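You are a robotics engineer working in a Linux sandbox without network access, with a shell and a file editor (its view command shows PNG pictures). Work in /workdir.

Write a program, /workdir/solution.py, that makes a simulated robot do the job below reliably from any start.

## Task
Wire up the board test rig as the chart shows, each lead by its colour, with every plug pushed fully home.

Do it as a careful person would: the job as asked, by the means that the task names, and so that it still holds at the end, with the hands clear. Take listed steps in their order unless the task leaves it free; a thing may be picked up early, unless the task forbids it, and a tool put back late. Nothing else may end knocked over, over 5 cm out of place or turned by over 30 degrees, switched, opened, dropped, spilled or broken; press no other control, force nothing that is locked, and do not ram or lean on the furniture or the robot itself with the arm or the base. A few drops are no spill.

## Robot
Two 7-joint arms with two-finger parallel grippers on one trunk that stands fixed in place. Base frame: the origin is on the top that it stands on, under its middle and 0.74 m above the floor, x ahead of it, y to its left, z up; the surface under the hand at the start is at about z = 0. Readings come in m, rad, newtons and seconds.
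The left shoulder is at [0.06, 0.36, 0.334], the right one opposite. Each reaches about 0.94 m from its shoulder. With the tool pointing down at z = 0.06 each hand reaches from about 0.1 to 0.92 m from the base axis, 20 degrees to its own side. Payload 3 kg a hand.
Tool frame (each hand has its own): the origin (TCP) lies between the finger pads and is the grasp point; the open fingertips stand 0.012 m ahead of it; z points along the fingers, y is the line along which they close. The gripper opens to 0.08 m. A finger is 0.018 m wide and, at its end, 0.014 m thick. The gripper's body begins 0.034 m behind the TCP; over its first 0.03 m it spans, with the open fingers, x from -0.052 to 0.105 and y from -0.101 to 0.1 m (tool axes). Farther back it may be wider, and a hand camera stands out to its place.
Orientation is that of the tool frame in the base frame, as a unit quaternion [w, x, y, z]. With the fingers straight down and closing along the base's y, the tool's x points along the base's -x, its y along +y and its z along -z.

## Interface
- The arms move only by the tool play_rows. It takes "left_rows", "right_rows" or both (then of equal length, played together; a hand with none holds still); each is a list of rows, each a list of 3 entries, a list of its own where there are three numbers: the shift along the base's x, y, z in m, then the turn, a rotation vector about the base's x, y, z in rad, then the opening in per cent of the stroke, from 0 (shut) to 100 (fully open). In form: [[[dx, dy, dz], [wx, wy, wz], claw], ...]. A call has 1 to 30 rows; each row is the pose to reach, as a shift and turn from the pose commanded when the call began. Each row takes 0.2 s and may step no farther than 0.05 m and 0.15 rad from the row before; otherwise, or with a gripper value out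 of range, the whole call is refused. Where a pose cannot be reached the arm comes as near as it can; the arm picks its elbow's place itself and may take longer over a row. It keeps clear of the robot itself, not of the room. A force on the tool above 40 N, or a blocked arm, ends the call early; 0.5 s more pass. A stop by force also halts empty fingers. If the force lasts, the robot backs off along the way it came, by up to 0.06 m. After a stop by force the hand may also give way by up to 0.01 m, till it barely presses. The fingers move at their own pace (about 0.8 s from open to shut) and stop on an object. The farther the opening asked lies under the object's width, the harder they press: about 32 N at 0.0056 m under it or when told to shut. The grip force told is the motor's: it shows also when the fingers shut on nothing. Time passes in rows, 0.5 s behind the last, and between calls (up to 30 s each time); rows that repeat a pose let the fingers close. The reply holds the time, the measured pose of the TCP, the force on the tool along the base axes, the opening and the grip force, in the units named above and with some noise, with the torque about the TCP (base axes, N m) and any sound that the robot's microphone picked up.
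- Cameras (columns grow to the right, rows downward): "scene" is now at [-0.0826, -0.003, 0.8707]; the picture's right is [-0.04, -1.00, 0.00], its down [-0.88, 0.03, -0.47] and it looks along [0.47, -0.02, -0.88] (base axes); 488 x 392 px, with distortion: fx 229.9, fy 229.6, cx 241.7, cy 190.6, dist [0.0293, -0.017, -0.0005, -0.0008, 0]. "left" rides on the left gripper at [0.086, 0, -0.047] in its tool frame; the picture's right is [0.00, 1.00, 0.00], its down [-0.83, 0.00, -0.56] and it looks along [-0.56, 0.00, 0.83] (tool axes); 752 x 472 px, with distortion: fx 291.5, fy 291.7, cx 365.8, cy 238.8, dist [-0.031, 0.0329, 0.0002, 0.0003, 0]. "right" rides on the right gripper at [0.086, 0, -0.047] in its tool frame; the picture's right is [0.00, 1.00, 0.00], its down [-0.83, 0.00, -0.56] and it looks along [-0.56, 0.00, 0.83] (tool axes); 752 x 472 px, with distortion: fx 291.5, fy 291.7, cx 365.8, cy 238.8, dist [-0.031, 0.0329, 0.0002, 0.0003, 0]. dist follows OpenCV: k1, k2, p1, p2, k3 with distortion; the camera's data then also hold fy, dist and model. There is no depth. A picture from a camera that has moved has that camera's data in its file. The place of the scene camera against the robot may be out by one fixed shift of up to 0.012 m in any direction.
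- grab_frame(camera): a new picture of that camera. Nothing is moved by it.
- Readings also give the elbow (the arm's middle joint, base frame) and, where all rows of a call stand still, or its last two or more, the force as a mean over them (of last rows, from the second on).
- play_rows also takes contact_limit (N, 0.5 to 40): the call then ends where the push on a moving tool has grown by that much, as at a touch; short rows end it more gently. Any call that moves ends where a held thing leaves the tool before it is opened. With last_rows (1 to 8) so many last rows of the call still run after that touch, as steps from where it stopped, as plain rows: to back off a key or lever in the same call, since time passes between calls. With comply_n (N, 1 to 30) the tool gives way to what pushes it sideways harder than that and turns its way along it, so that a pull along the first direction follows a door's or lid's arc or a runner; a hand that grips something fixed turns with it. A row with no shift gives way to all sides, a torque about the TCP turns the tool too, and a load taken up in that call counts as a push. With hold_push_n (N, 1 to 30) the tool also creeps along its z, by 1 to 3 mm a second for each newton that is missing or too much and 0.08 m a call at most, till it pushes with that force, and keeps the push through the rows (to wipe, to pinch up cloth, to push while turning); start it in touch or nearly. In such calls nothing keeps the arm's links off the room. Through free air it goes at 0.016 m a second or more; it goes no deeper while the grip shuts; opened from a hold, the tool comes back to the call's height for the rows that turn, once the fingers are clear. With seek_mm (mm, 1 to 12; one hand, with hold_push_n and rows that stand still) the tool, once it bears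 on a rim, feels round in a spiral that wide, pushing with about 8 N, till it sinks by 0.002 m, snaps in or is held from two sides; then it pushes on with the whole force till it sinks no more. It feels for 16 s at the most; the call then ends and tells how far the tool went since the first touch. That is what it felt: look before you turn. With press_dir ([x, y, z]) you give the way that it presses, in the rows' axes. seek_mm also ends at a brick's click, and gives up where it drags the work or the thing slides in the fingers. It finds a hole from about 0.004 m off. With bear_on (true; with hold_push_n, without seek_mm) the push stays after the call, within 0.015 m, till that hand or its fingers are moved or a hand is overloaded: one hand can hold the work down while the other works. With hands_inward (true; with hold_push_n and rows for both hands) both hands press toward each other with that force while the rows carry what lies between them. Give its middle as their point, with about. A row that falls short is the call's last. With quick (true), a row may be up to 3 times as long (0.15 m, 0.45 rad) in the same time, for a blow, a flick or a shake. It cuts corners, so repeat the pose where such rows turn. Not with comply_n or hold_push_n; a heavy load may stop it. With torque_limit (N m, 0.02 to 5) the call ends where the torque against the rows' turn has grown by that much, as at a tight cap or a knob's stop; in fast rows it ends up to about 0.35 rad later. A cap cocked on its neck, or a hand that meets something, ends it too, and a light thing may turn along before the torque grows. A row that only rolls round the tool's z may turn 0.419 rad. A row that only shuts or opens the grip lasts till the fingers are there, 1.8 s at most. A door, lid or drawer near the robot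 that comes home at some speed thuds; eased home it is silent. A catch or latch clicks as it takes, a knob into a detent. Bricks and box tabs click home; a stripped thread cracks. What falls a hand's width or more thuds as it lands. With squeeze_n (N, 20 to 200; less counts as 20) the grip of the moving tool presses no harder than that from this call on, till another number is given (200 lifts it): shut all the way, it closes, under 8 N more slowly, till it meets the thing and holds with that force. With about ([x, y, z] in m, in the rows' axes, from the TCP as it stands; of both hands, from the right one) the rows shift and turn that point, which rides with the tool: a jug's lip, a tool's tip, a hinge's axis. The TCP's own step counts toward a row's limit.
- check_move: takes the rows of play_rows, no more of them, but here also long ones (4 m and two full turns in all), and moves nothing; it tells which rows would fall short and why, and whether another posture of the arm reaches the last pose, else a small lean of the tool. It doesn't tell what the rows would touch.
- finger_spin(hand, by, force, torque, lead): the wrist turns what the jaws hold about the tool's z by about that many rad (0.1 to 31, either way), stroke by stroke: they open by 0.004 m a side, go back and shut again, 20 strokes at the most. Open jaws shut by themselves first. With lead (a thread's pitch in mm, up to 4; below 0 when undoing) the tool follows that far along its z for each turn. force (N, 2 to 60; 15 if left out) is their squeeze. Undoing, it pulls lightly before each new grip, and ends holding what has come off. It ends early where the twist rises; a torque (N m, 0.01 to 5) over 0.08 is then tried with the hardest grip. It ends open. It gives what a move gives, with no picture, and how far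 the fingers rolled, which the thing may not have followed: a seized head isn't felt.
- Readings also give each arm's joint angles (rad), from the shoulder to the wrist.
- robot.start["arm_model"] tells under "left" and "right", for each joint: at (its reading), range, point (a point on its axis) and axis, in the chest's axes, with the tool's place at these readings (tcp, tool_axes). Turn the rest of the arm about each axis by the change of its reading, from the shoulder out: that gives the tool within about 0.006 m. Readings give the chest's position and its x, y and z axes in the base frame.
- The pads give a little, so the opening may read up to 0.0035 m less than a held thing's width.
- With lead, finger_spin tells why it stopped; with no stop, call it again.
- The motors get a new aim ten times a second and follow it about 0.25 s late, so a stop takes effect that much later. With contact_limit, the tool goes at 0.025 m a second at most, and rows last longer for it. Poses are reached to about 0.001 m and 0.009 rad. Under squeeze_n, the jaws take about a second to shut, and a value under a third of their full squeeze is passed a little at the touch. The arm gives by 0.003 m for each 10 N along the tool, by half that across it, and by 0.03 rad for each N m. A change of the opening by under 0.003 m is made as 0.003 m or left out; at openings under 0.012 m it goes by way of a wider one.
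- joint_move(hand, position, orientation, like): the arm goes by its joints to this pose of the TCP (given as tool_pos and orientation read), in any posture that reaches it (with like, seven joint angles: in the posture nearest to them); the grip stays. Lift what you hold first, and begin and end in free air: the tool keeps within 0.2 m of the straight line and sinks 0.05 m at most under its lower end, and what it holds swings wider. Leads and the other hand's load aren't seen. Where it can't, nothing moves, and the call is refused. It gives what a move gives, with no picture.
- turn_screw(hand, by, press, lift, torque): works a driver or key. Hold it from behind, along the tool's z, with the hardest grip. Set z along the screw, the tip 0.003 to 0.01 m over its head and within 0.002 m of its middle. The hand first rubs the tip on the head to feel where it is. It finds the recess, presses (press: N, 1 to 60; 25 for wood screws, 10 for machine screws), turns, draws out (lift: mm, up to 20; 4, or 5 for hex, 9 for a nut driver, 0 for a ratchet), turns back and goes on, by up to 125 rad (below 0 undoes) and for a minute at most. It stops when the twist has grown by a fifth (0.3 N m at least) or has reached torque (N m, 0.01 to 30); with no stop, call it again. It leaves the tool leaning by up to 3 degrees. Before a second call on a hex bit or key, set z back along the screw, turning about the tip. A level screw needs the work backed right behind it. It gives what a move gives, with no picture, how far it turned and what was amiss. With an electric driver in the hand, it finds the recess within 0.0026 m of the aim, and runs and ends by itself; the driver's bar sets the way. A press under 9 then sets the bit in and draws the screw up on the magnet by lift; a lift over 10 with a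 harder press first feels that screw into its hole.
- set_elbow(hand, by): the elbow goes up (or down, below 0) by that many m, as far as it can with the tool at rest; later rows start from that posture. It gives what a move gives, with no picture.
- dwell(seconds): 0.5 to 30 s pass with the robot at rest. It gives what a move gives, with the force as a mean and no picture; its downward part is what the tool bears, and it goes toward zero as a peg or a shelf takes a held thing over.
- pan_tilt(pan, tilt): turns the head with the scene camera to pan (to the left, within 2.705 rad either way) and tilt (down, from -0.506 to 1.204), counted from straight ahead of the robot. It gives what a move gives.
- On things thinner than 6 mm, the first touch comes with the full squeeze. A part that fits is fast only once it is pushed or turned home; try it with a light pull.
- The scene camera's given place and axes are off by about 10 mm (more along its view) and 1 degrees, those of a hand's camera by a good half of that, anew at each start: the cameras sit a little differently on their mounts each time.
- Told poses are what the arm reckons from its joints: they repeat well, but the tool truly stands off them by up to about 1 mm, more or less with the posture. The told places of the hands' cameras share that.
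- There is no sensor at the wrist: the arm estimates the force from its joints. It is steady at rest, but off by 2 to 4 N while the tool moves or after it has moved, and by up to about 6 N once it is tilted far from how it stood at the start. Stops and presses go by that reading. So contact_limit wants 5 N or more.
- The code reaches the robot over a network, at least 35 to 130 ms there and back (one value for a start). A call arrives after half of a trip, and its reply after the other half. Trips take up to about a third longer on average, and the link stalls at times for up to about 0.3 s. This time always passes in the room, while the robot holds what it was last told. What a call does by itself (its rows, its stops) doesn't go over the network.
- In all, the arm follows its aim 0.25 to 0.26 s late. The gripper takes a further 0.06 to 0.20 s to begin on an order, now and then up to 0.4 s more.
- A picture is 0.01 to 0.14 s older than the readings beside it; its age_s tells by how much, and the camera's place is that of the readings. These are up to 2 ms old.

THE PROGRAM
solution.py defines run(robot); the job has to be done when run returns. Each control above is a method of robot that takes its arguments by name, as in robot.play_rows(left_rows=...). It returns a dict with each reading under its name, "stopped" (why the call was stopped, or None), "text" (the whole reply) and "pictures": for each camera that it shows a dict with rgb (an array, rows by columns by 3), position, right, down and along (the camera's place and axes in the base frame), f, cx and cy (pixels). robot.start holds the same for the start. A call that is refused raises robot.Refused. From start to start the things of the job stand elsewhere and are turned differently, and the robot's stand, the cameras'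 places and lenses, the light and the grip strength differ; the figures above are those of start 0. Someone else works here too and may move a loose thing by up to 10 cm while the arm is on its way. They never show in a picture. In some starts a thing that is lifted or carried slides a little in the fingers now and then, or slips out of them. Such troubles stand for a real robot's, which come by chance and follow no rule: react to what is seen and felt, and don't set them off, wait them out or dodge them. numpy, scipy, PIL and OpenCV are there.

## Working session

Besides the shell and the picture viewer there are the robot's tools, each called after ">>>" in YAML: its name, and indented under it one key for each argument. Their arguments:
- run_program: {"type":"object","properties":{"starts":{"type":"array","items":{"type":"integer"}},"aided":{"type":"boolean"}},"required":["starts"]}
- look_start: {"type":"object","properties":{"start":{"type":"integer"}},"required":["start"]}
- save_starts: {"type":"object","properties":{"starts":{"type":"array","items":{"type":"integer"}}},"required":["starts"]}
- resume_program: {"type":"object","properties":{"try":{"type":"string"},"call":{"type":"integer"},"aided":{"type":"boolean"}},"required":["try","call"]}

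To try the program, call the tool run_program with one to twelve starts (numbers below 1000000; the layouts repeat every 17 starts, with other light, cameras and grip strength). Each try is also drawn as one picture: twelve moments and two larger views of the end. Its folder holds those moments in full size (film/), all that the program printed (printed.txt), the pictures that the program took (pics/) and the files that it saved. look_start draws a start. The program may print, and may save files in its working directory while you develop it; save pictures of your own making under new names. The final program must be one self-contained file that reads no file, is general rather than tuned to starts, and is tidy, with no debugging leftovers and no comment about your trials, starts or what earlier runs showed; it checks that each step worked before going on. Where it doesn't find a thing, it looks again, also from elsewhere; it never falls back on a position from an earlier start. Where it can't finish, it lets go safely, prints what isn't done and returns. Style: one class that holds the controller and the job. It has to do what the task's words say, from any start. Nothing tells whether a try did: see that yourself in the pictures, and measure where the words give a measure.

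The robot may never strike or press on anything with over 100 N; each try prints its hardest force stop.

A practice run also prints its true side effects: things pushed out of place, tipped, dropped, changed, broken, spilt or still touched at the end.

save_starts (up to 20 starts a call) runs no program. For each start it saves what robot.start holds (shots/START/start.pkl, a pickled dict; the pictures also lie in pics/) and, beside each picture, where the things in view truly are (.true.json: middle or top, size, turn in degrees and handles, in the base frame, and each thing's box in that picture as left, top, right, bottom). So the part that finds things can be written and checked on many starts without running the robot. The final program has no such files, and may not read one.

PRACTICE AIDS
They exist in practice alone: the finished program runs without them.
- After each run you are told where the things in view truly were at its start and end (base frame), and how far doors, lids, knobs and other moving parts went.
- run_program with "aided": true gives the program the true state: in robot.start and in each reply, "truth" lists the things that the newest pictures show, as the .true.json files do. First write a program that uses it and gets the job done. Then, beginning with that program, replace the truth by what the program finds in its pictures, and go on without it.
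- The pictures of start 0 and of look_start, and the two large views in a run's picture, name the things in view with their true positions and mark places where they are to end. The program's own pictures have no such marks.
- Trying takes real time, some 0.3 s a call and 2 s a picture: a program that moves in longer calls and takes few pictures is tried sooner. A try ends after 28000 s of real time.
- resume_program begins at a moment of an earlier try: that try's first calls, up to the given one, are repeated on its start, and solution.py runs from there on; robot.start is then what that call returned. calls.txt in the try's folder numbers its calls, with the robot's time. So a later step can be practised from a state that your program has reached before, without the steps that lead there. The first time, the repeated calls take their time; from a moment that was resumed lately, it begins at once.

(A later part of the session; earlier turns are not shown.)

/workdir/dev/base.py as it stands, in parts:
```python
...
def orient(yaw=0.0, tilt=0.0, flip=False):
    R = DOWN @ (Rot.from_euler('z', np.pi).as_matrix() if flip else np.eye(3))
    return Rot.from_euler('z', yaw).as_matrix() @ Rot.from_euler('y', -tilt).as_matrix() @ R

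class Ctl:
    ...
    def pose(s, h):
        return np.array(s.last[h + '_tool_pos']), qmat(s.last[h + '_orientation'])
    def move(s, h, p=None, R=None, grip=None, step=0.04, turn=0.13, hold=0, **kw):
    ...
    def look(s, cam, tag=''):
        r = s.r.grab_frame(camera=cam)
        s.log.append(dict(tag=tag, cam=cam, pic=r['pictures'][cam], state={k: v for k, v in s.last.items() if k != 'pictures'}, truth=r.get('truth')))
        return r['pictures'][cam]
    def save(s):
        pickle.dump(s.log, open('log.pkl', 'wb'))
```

```bash
cd /workdir && ls runs/003_start0 runs/003_start0/pics runs/003_start0/film && cat runs/003_start0/calls.txt | head -8 && cat > dev/mont.py <<'EOF'
import sys
from PIL import Image, ImageDraw
def mont(files, out, cols=2, scale=1.0, rot=True, crop=None):
    ims=[]
    for f in files:
        im=Image.open(f).convert('RGB')
        if crop: im=im.crop(crop)
        if rot and 'scene' not in f and 'film' not in f: im=im.rotate(180)
        im=im.resize((int(im.width*scale),int(im.height*scale)),Image.LANCZOS)
        ImageDraw.Draw(im).text((4,4),f.split('/')[-1],fill=(255,0,255)); ims.append(im)
    w=max(i.width for i in ims);h=max(i.height for i in ims)
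    W=Image.new('RGB',(w*cols,h*((len(ims)+cols-1)//cols)))
    for k,i in enumerate(ims): W.paste(i,((k%cols)*w,(k//cols)*h))
    W.save(out)
if __name__=='__main__':
    mont(sys.argv[3:], '/tmp/m.png', int(sys.argv[1]), float(sys.argv[2]))
EOF
python3 dev/mont.py 2 1 $(ls runs/003_start0/pics/*left.png | head -6)
```

```text
runs/003_start0:
calls.txt
film
film.png
log.pkl
pics
printed.txt
solution.py

runs/003_start0/film:
00_0s.png
01_7s.png
02_7s.png
03_10s.png
04_16s.png
05_16s.png
06_22s.png
07_22s.png
08_27s.png
09_35s.png
10_35s.png
11_38s.png

runs/003_start0/pics:
000_left.json
000_left.png
000_right.json
000_right.png
000_scene.json
000_scene.png
005_left.json
005_left.png
007_left.json
007_left.png
009_left.json
009_left.png
010_scene.json
010_scene.png
012_left.json
012_left.png
014_left.json
014_left.png
018_right.json
018_right.png
020_right.json
020_right.png
023_right.json
023_right.png
025_right.json
025_right.png
027_right.json
027_right.png
032_right.json
032_right.png
035_right.json
035_right.png
037_left.json
037_left.png
038_right.json
038_right.png
1 2.3 s play_rows
2 4.8 s play_rows
3 6.9 s play_rows
4 7.0 s grab_frame
5 8.3 s play_rows
6 8.4 s grab_frame
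7 9.9 s play_rows
8 10.0 s grab_frame
```

View /tmp/m.png

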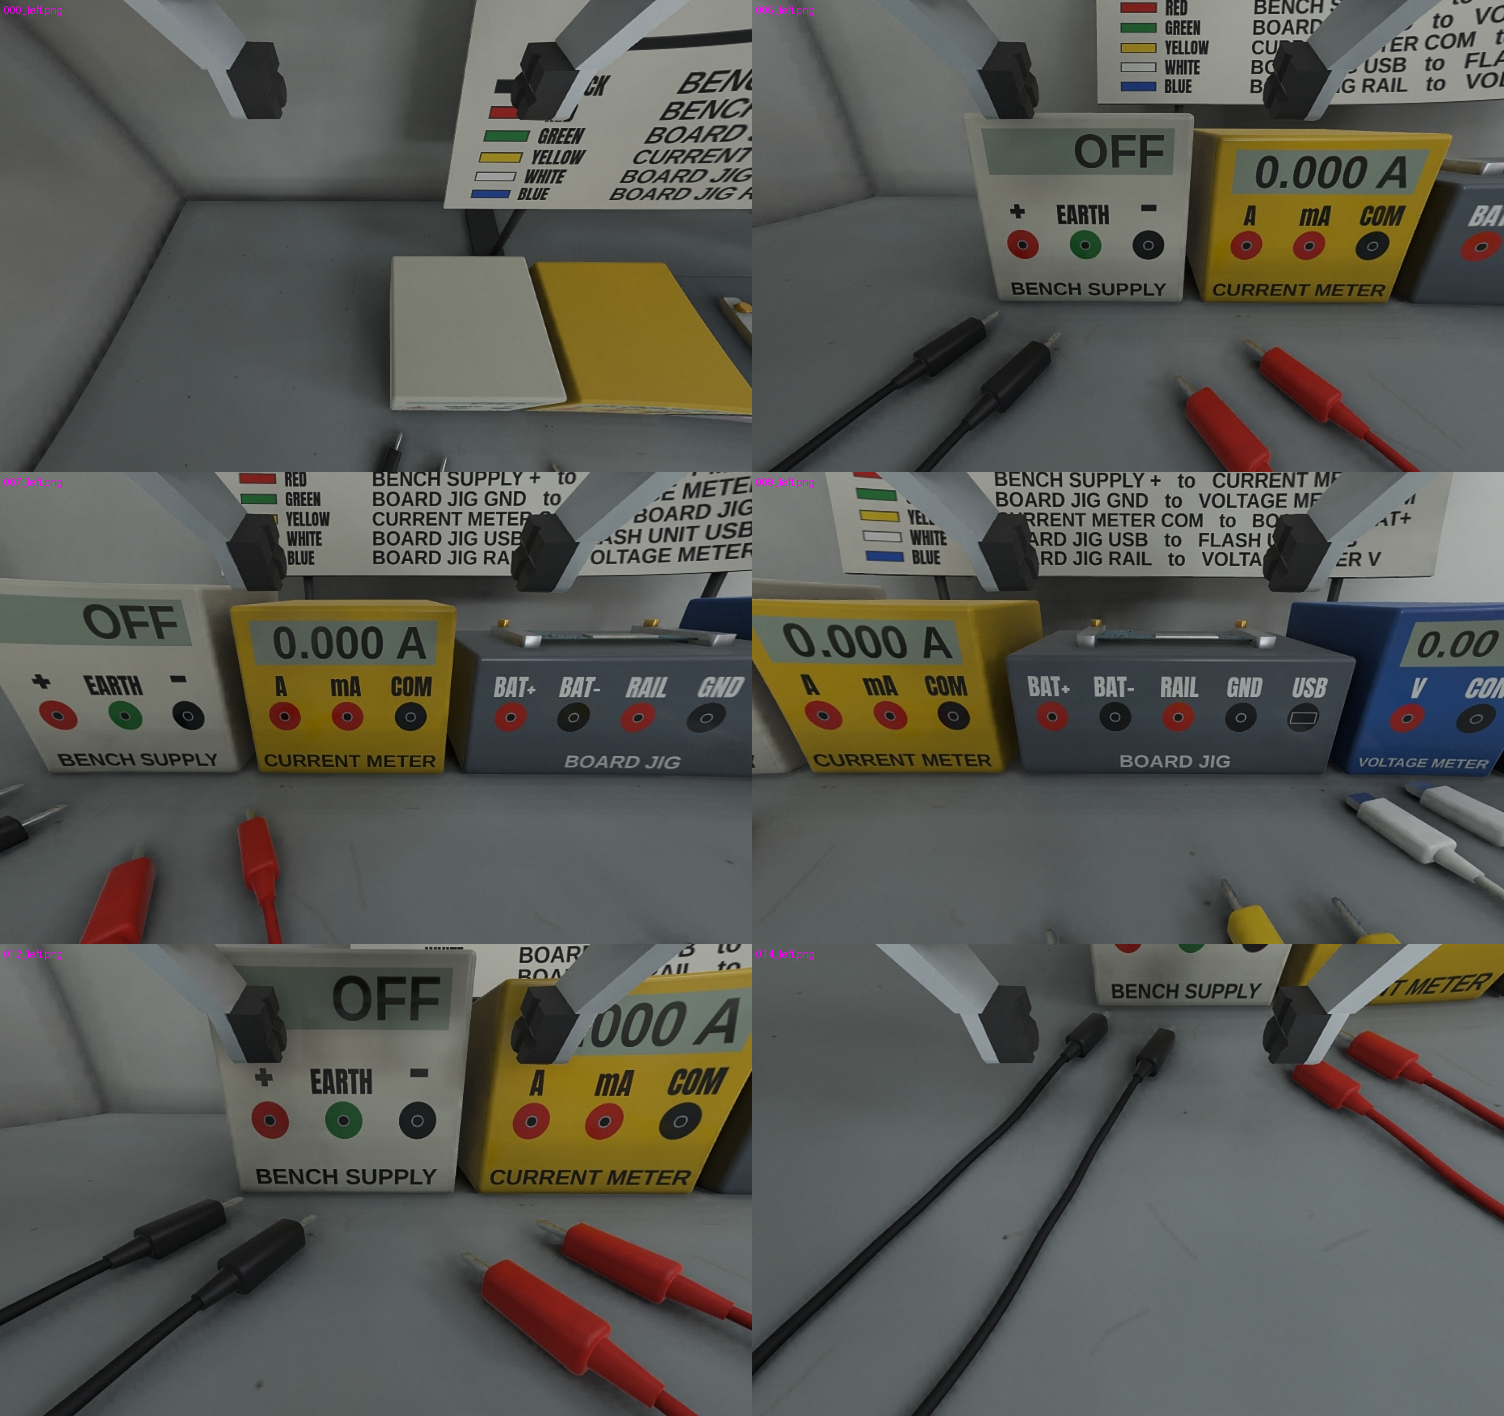

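```bash
cd /workdir/runs/003_start0/pics && python3 ../../../dev/mont.py 2 1 018_right.png 023_right.png 025_right.png 027_right.png 032_right.png 035_right.png 037_left.png 038_right.png
```

```text
(no output)
```

View /tmp/m.png

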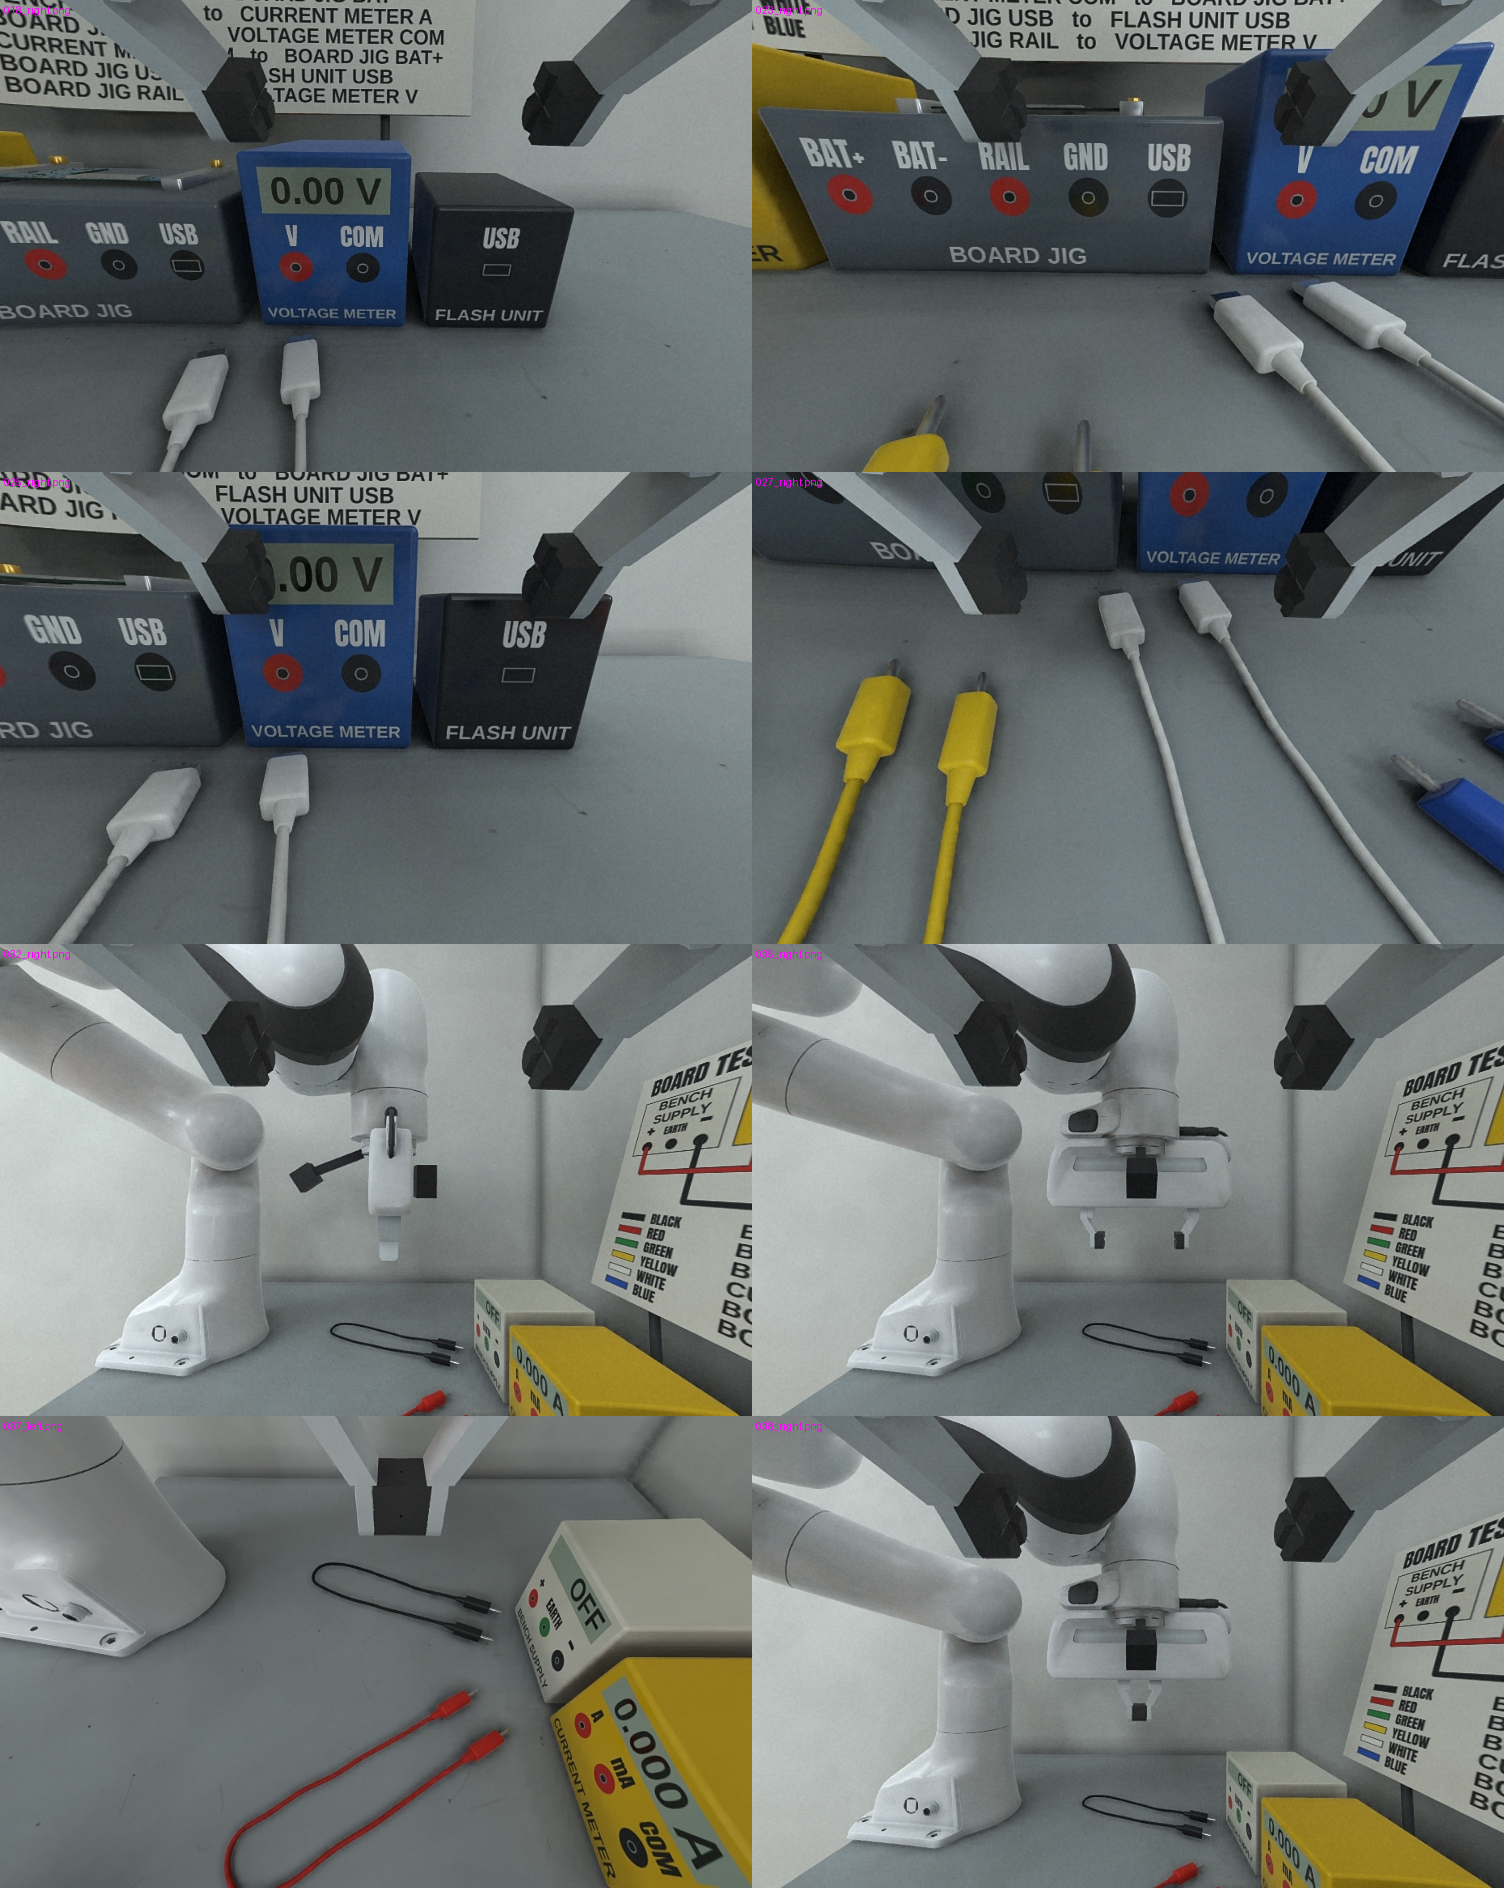

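View /workdir/runs/003_start0/film.png

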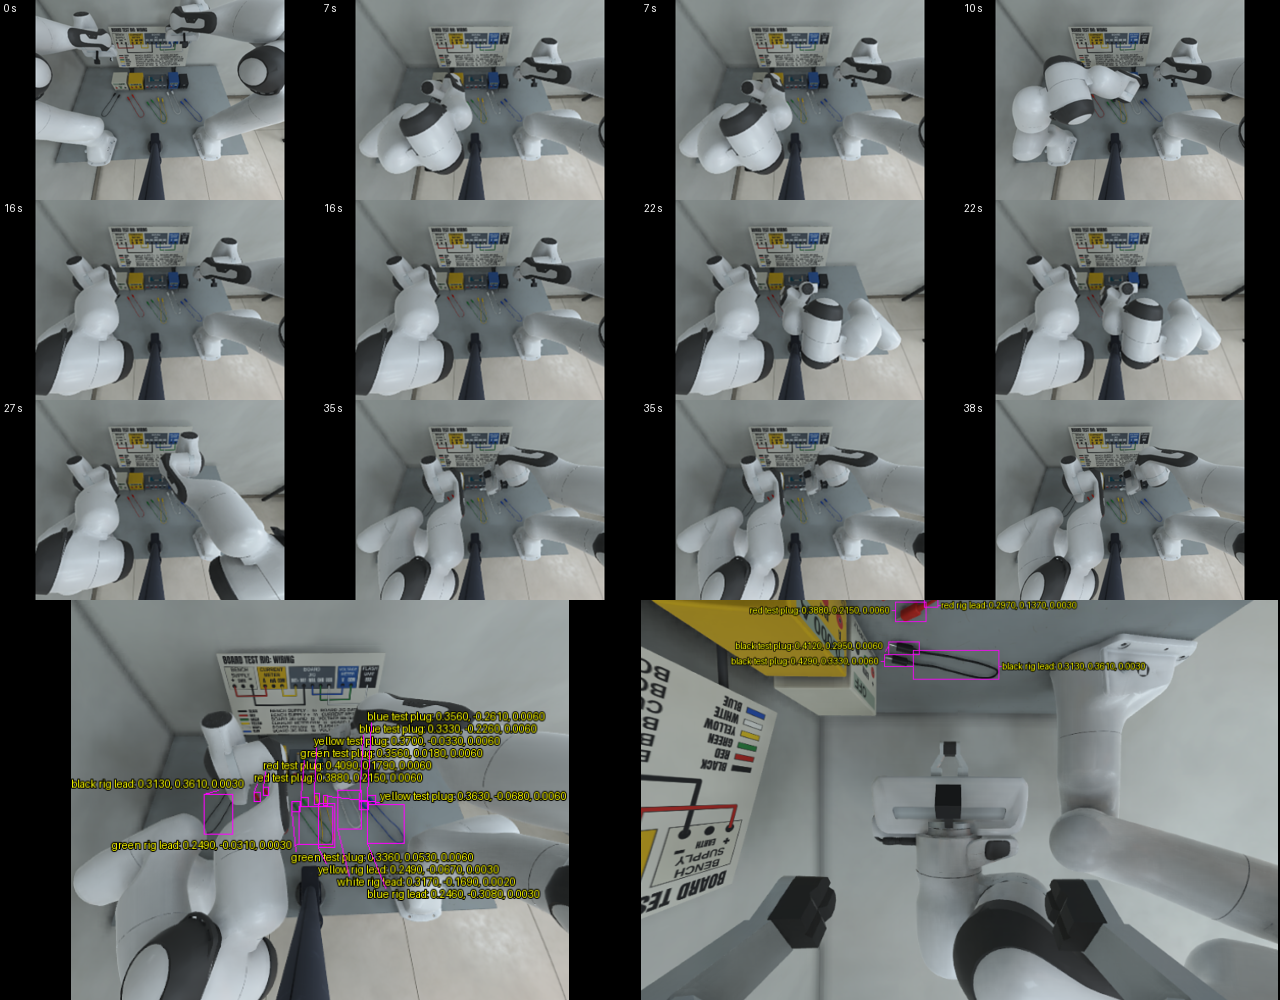

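```bash
cd /workdir && cat > dev/cam.py <<'EOF'
import numpy as np, cv2, json, pickle
from scipy.spatial.transform import Rotation as Rot
def qmat(q): return Rot.from_quat([q[1], q[2], q[3], q[0]]).as_matrix()
class Cam:
    def __init__(s, p):
        s.rgb=p.get('rgb'); s.pos=np.array(p['position'],float)
        M=np.array([p['right'],p['down'],p['along']],float).T
        u,_,vt=np.linalg.svd(M); s.R=u@vt
        s.K=np.array([[p['f'],0,p['cx']],[0,p['fy'],p['cy']],[0,0,1]]); s.d=np.array(p['dist'],float)
    def proj(s,P):
        P=np.asarray(P,float); c=(P.reshape(-1,3)-s.pos)@s.R
        uv=cv2.projectPoints(c,np.zeros(3),np.zeros(3),s.K,s.d)[0].reshape(P.shape[:-1]+(2,))
        return uv
    def ray(s,uv):
        uv=np.asarray(uv,float); n=cv2.undistortPoints(uv.reshape(-1,1,2),s.K,s.d).reshape(-1,2)
        r=np.c_[n,np.ones(len(n))]@s.R.T
        return (r/np.linalg.norm(r,axis=1,keepdims=True)).reshape(uv.shape[:-1]+(3,))
    def warp(s,o,ex,ey,w,h):
        g=np.array(o)+np.arange(w)[None,:,None]*np.array(ex)+np.arange(h)[:,None,None]*np.array(ey)
        uv=s.proj(g).astype(np.float32)
        return cv2.remap(s.rgb,uv[...,0],uv[...,1],cv2.INTER_CUBIC)
def load(png):
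    p=json.load(open(png[:-4]+'.json')); p['rgb']=cv2.imread(png)[...,::-1].copy(); return Cam(p)
def tri(cams,uvs):
    A=np.zeros((3,3));b=np.zeros(3)
    for c,u in zip(cams,uvs):
        r=c.ray(u);M=np.eye(3)-np.outer(r,r);A+=M;b+=M@c.pos
    return np.linalg.solve(A,b)
def save(name,im): cv2.imwrite(name,im[...,::-1])
EOF
cat > /tmp/t.py <<'EOF'
import sys; sys.path.insert(0,'/workdir/dev')
from cam import *
L=pickle.load(open('/workdir/runs/003_start0/log.pkl','rb'))
for i,l in enumerate(L): print(i,l['cam'],l['state'][l['cam']+'_tool_pos'],l['state'][l['cam']+'_orientation'],l['state'][l['cam']+'_joint angles'],l['state'][l['cam']+'_force'])
out=[]
for i in (10,11,13):
    l=L[i]; c=Cam(l['pic']); p=np.array(l['state']['left_tool_pos'])
    im=c.warp(p+[-0.13,0,0.15],[0.0005,0,0],[0,0,-0.0005],520,340)
    for k in range(0,520,20): im[:,k]=(im[:,k]*0.6+np.array([255,0,0])*0.4) if k!=260 else (0,255,0)
    for k in range(0,340,20): im[k]=(im[k]*0.6+np.array([255,0,0])*0.4) if k!=300 else (0,255,0)
    out.append(im)
save('/tmp/a.png',cv2.resize(np.vstack([out[0],out[2]]),None,fx=2,fy=2))
F=lambda u,v:(751-u,471-v)
P='/workdir/runs/003_start0/pics/'
c5,c7,c9,c12=[load(P+n+'_left.png') for n in ('005','007','009','012')]
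print('sup+',tri([c5,c7,c12],[F(1022-752,244),F(57,715-472),F(269,1120-944)]))
print('sup-',tri([c5,c7,c12],[F(1148-752,245),F(188,716-472),F(417,1121-944)]))
print('A',tri([c5,c7,c9,c12],[F(1246-752,245),F(284,716-472),F(823-752,715-472),F(531,1121-944)]))
print('COM',tri([c5,c7,c9,c12],[F(1372-752,246),F(410,717-472),F(953-752,716-472),F(680,1121-944)]))
print('BAT+',tri([c5,c7,c9],[F(1481-752,246),F(510,717-472),F(1052-752,716-472)]))
print('GND',tri([c7,c9],[F(706,718-472),F(1241-752,717-472)]))
c18,c23,c25=[load(P+n+'_right.png') for n in ('018','023','025')]
print('GND',tri([c18,c23,c25],[F(118,265),F(1088-752,198),F(72,671-472)]))
print('USB',tri([c18,c23,c25],[F(186,265),F(1167-752,198),F(154,672-472)]))
print('V',tri([c18,c23,c25],[F(295,267),F(1297-752,200),F(282,673-472)]))
print('VCOM',tri([c18,c23,c25],[F(362,268),F(1376-752,201),F(361,674-472)]))
print('FUSB',tri([c18,c25],[F(497,270),F(518,675-472)]))
EOF
python3 /tmp/t.py
```

```text
0 left [0.4202, 0.2398, 0.1205] [0.296, -0.002, 0.955, 0.0] [-0.937, -0.883, 1.824, 2.78, 2.243, 0.389, -1.079] [0.1, -0.1, 2.3]
1 left [0.4204, 0.1199, 0.1199] [0.295, -0.003, 0.956, 0.002] [-1.009, -0.716, 2.054, 2.564, 1.974, 0.061, -0.724] [-0.6, 1.2, 2.3]
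2 left [0.4199, 0.0005, 0.1204] [0.296, 0.0, 0.955, -0.002] [-1.665, -0.553, 2.772, 2.138, 2.119, -0.426, -1.025] [-0.5, 1.5, 2.3]
3 left [0.4303, 0.2502, 0.0797] [0.296, 0.004, 0.955, -0.003] [-1.117, -0.942, 1.967, 2.717, 2.431, 0.457, -1.255] [-0.4, -0.2, 0.9]
4 left [0.3602, 0.3, 0.0502] [0.0, -0.002, 1.0, 0.002] [-1.353, -0.599, 1.941, 2.834, 1.459, 0.553, -0.782] [1.7, -1.3, 0.2]
5 right [0.4197, -0.2003, 0.1203] [0.297, 0.0, 0.955, -0.001] [-0.883, -0.923, 1.868, 2.735, 2.145, 0.358, -0.881] [-3.3, -0.8, -0.3]
6 right [0.42, -0.0801, 0.1199] [0.295, 0.0, 0.956, -0.001] [-0.983, -0.75, 2.082, 2.541, 1.696, 0.063, -0.389] [-2.7, -1.9, -0.5]
7 right [0.4301, -0.0803, 0.0794] [0.295, -0.001, 0.956, 0.001] [-1.07, -0.902, 2.161, 2.44, 1.97, 0.134, -0.59] [-2.6, 0.0, 1.1]
8 right [0.4295, -0.2001, 0.0812] [0.297, 0.001, 0.955, 0.003] [-1.059, -0.935, 2.009, 2.644, 2.363, 0.351, -1.091] [-2.3, 0.1, -1.1]
9 right [0.3903, -0.1293, 0.05] [0.0, 0.002, 1.0, -0.004] [-1.3, -0.595, 2.131, 2.581, 1.176, 0.534, -0.202] [1.7, -0.6, -0.2]
10 right [0.3299, -0.0496, 0.301] [0.334, -0.622, 0.626, 0.332] [0.23, -0.585, 0.428, 2.84, 1.6, 0.922, -2.059] [-2.0, -1.4, 1.2]
11 right [0.33, -0.0496, 0.301] [0.334, -0.622, 0.626, 0.332] [0.23, -0.585, 0.428, 2.84, 1.6, 0.922, -2.059] [-1.8, -1.3, 1.2]
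12 left [0.33, 0.2001, 0.1997] [0.003, -0.706, 0.708, 0.0] [-0.579, -1.264, 1.251, 2.852, 1.178, 1.36, 1.271] [0.5, -0.3, 0.2]
13 right [0.33, -0.0496, 0.301] [0.334, -0.622, 0.626, 0.332] [0.23, -0.585, 0.428, 2.84, 1.6, 0.922, -2.059] [-1.9, -1.5, 1.2]
sup+ [0.47484974 0.30640464 0.04503369]
sup- [0.47444501 0.23408202 0.04450012]
A [0.47428932 0.17805401 0.04476028]
COM [0.47365728 0.10610171 0.04440764]
BAT+ [0.47349195 0.04919055 0.04463196]
GND [ 0.47270942 -0.05844036  0.04458351]
GND [ 0.46139677 -0.05788681  0.03737098]
USB [ 0.46135386 -0.0936768   0.03716872]
V [ 0.46066129 -0.15272951  0.03643396]
VCOM [ 0.46075627 -0.18869551  0.03578436]
FUSB [ 0.45848554 -0.25990023  0.03604194]
```

View /tmp/a.png

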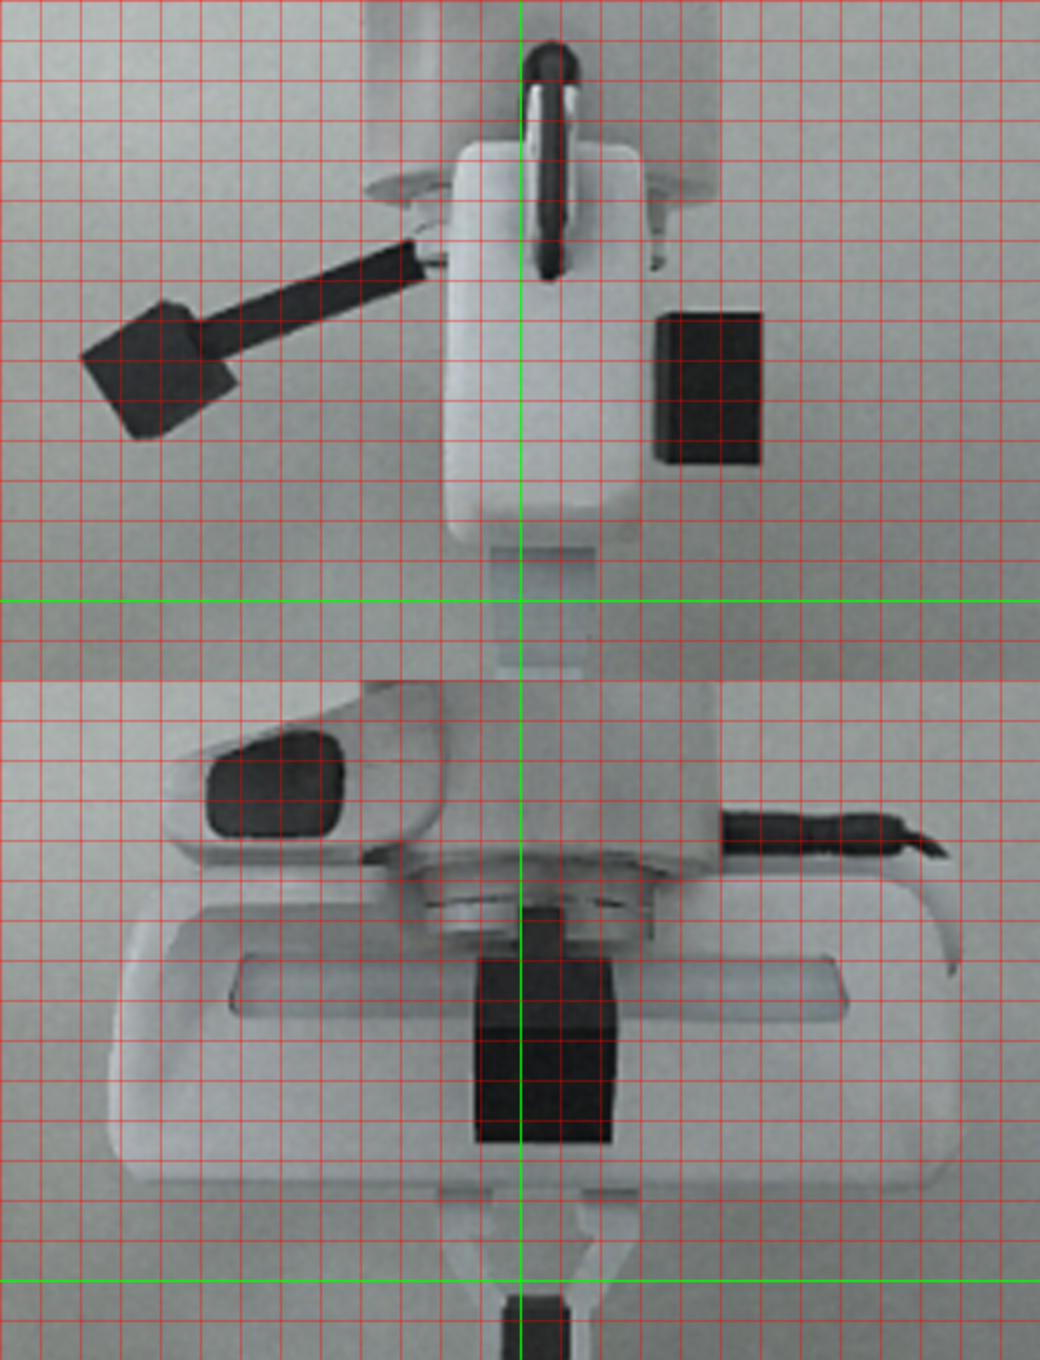

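```bash
cd /workdir && cat > /tmp/t.py <<'EOF'
import sys; sys.path.insert(0,'/workdir/dev')
from cam import *
outs=[]
for s in range(17):
    d=pickle.load(open(f'shots/{s}/start.pkl','rb')); c=Cam(d['pictures']['scene'])
    res=0.004
    im=c.warp([0.68,0.6,0.1],[0,-res,0],[-res,0,0],300,80).astype(np.float32)+4
    g=np.median(im.reshape(-1,3),axis=0); n=im/g
    ch=n/n.sum(2,keepdims=True)
    out={}
    for name,m in (('y',(np.minimum(ch[...,0],ch[...,1])-ch[...,2])>0.18),('b',(ch[...,2]-ch[...,0])>0.2)):
        m=cv2.morphologyEx(m.astype(np.uint8),cv2.MORPH_OPEN,np.ones((7,7),np.uint8))
        k,lab,st,cen=cv2.connectedComponentsWithStats(m); i=1+np.argmax(st[1:,4])
        out[name]=np.array([0.68-cen[i,1]*res,0.6-cen[i,0]*res]); out[name+'a']=st[i,4]*res*res*1e4
    v=out['y']-out['b']
    print(s,out['y'].round(3),out['b'].round(3),round(out['ya']),round(out['ba']),np.degrees(np.arctan2(-v[0],v[1])).round(1),np.linalg.norm(v).round(3), d['pictures']['left']['cx'],d['pictures']['left']['dist'])
    outs.append(im.clip(0,255).astype(np.uint8))
outs.append(outs[0]*0)
save('/tmp/a.png',cv2.resize(np.vstack([np.hstack(outs[i:i+3]) for i in range(0,18,3)]),None,fx=1.6,fy=1.6))
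EOF
python3 /tmp/t.py
```

```text
0 [0.518 0.165] [ 0.514 -0.147] 132 95 -0.7 0.312 365.8 [-0.031   0.0329  0.0002  0.0003  0.    ]
1 [0.542 0.154] [ 0.545 -0.169] 144 105 0.6 0.323 365.8 [-0.031   0.0329  0.0002  0.0003  0.    ]
2 [0.529 0.111] [ 0.53  -0.204] 140 98 0.3 0.314 365.8 [-0.031   0.0329  0.0002  0.0003  0.    ]
3 [0.508 0.157] [ 0.509 -0.155] 134 95 0.2 0.313 365.8 [-0.031   0.0329  0.0002  0.0003  0.    ]
4 [0.502 0.179] [ 0.5   -0.135] 142 97 -0.5 0.314 365.8 [-0.031   0.0329  0.0002  0.0003  0.    ]
5 [0.52 0.17] [ 0.524 -0.141] 132 95 0.7 0.311 365.8 [-0.031   0.0329  0.0002  0.0003  0.    ]
6 [0.546 0.156] [ 0.541 -0.166] 147 105 -0.8 0.322 365.8 [-0.031   0.0329  0.0002  0.0003  0.    ]
7 [0.577 0.15 ] [ 0.575 -0.174] 151 108 -0.4 0.324 365.8 [-0.031   0.0329  0.0002  0.0003  0.    ]
8 [0.549 0.025] [ 0.539 -0.29 ] 135 100 -1.8 0.316 365.8 [-0.031   0.0329  0.0002  0.0003  0.    ]
9 [0.534 0.238] [ 0.533 -0.079] 144 100 -0.1 0.316 365.8 [-0.031   0.0329  0.0002  0.0003  0.    ]
10 [0.54  0.135] [ 0.541 -0.185] 144 105 0.2 0.32 365.8 [-0.031   0.0329  0.0002  0.0003  0.    ]
11 [0.551 0.151] [ 0.553 -0.17 ] 145 105 0.5 0.321 365.8 [-0.031   0.0329  0.0002  0.0003  0.    ]
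12 [0.516 0.243] [ 0.52  -0.069] 137 93 0.7 0.312 365.8 [-0.031   0.0329  0.0002  0.0003  0.    ]
13 [0.51  0.127] [ 0.513 -0.18 ] 124 93 0.5 0.306 365.8 [-0.031   0.0329  0.0002  0.0003  0.    ]
14 [0.482 0.041] [ 0.477 -0.277] 140 108 -0.8 0.318 365.8 [-0.031   0.0329  0.0002  0.0003  0.    ]
15 [0.526 0.125] [ 0.529 -0.193] 135 104 0.5 0.319 365.8 [-0.031   0.0329  0.0002  0.0003  0.    ]
16 [0.531 0.038] [ 0.529 -0.278] 132 105 -0.3 0.316 365.8 [-0.031   0.0329  0.0002  0.0003  0.    ]
```

View /tmp/a.png

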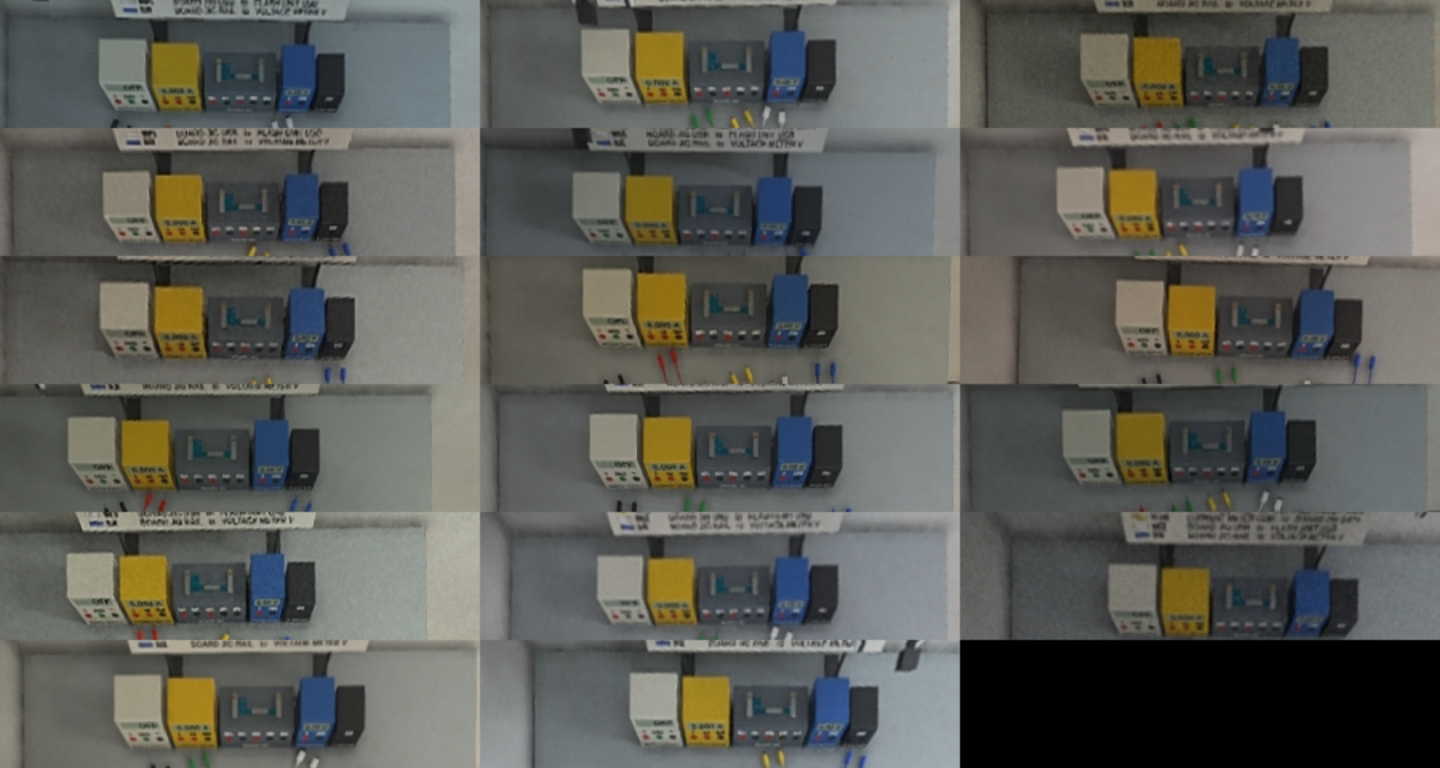

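```bash
cd /workdir && cat > dev/ex2.py <<'EOF'
def rough(pic):
    c=Cam(pic); res=0.004
    im=c.warp([0.68,0.6,0.1],[0,-res,0],[-res,0,0],300,80).astype(np.float32)+4
    n=im/np.median(im.reshape(-1,3),axis=0); ch=n/n.sum(2,keepdims=True); out=[]
    for m in ((np.minimum(ch[...,0],ch[...,1])-ch[...,2])>0.18,(ch[...,2]-ch[...,0])>0.2):
        m=cv2.morphologyEx(m.astype(np.uint8),cv2.MORPH_OPEN,np.ones((7,7),np.uint8))
        k,lab,st,cen=cv2.connectedComponentsWithStats(m); i=1+np.argmax(st[1:,4])
        out.append([0.68-cen[i,1]*res,0.6-cen[i,0]*res])
    return np.mean(out,0)+[-0.046,-0.02]
def run(robot):
    c = Ctl(robot)
    x0,y0=rough(robot.start['pictures']['scene']); print(x0,y0)
    c.move('right', [0.42, -0.55, 0.3], orient(0, 0.0))
    c.move('left', [0.42, 0.5, 0.3], orient(0, 0.0))
    r=robot.grab_frame(camera='scene'); c.log.append(dict(tag='scene',cam='scene',pic=r['pictures']['scene'],truth=r.get('truth'),rough=(x0,y0)))
    for h,sg in (('left',1),('right',-1)):
        def go(p,R,tag,grip=None,hold=1):
            c.move(h,p,R,grip=grip,hold=hold); c.look(h,tag)
            pp,RR=c.pose(h)
            print(h,tag,np.round(pp-p,4),np.round(Rot.from_matrix(RR@R.T).magnitude(),3),c.last[h+'_joint angles'],c.last[h+'_elbow'],c.last[h+'_force'])
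        go([x0-0.07,y0+sg*0.2,0.24],orient(0,0.0),'top')
        go([x0-0.07,y0+sg*0.03,0.24],orient(0,0.0),'top')
        go([x0-0.12,y0+sg*0.03,0.16],orient(0,0.5),'rig')
        go([x0-0.12,y0+sg*0.2,0.16],orient(0,0.5),'rig')
        go([x0-0.10,y0+sg*0.25,0.12],orient(-sg*0.5,0.5),'rig')
        go([x0-0.10,y0+sg*0.05,0.12],orient(sg*0.4,0.5),'rig')
        go([x0-0.10,y0+sg*0.12,0.09],orient(0,0.1),'rig')
        go([x0-0.07,y0+sg*0.12,0.08],orient(0,0.7),'rig')
        go([x0-0.06,y0-sg*0.03,0.06],orient(0,0.5),'rig')
        go([x0-0.06,y0+sg*0.10,0.06],orient(0,0.5),'rig')
        go([x0-0.06,y0+sg*0.23,0.06],orient(0,0.5),'rig')
        go([x0-0.15,y0+sg*0.3,0.2],orient(0,0.2),'top')
        for g in (100,50,15,0):
            go([0.42,sg*0.5,0.3],orient(0,0),'finger',grip=g,hold=5)
        c.move(h,grip=100)
    c.save()
EOF
cat dev/cam.py dev/base.py dev/ex2.py > solution.py
```

```text
(no output)
```

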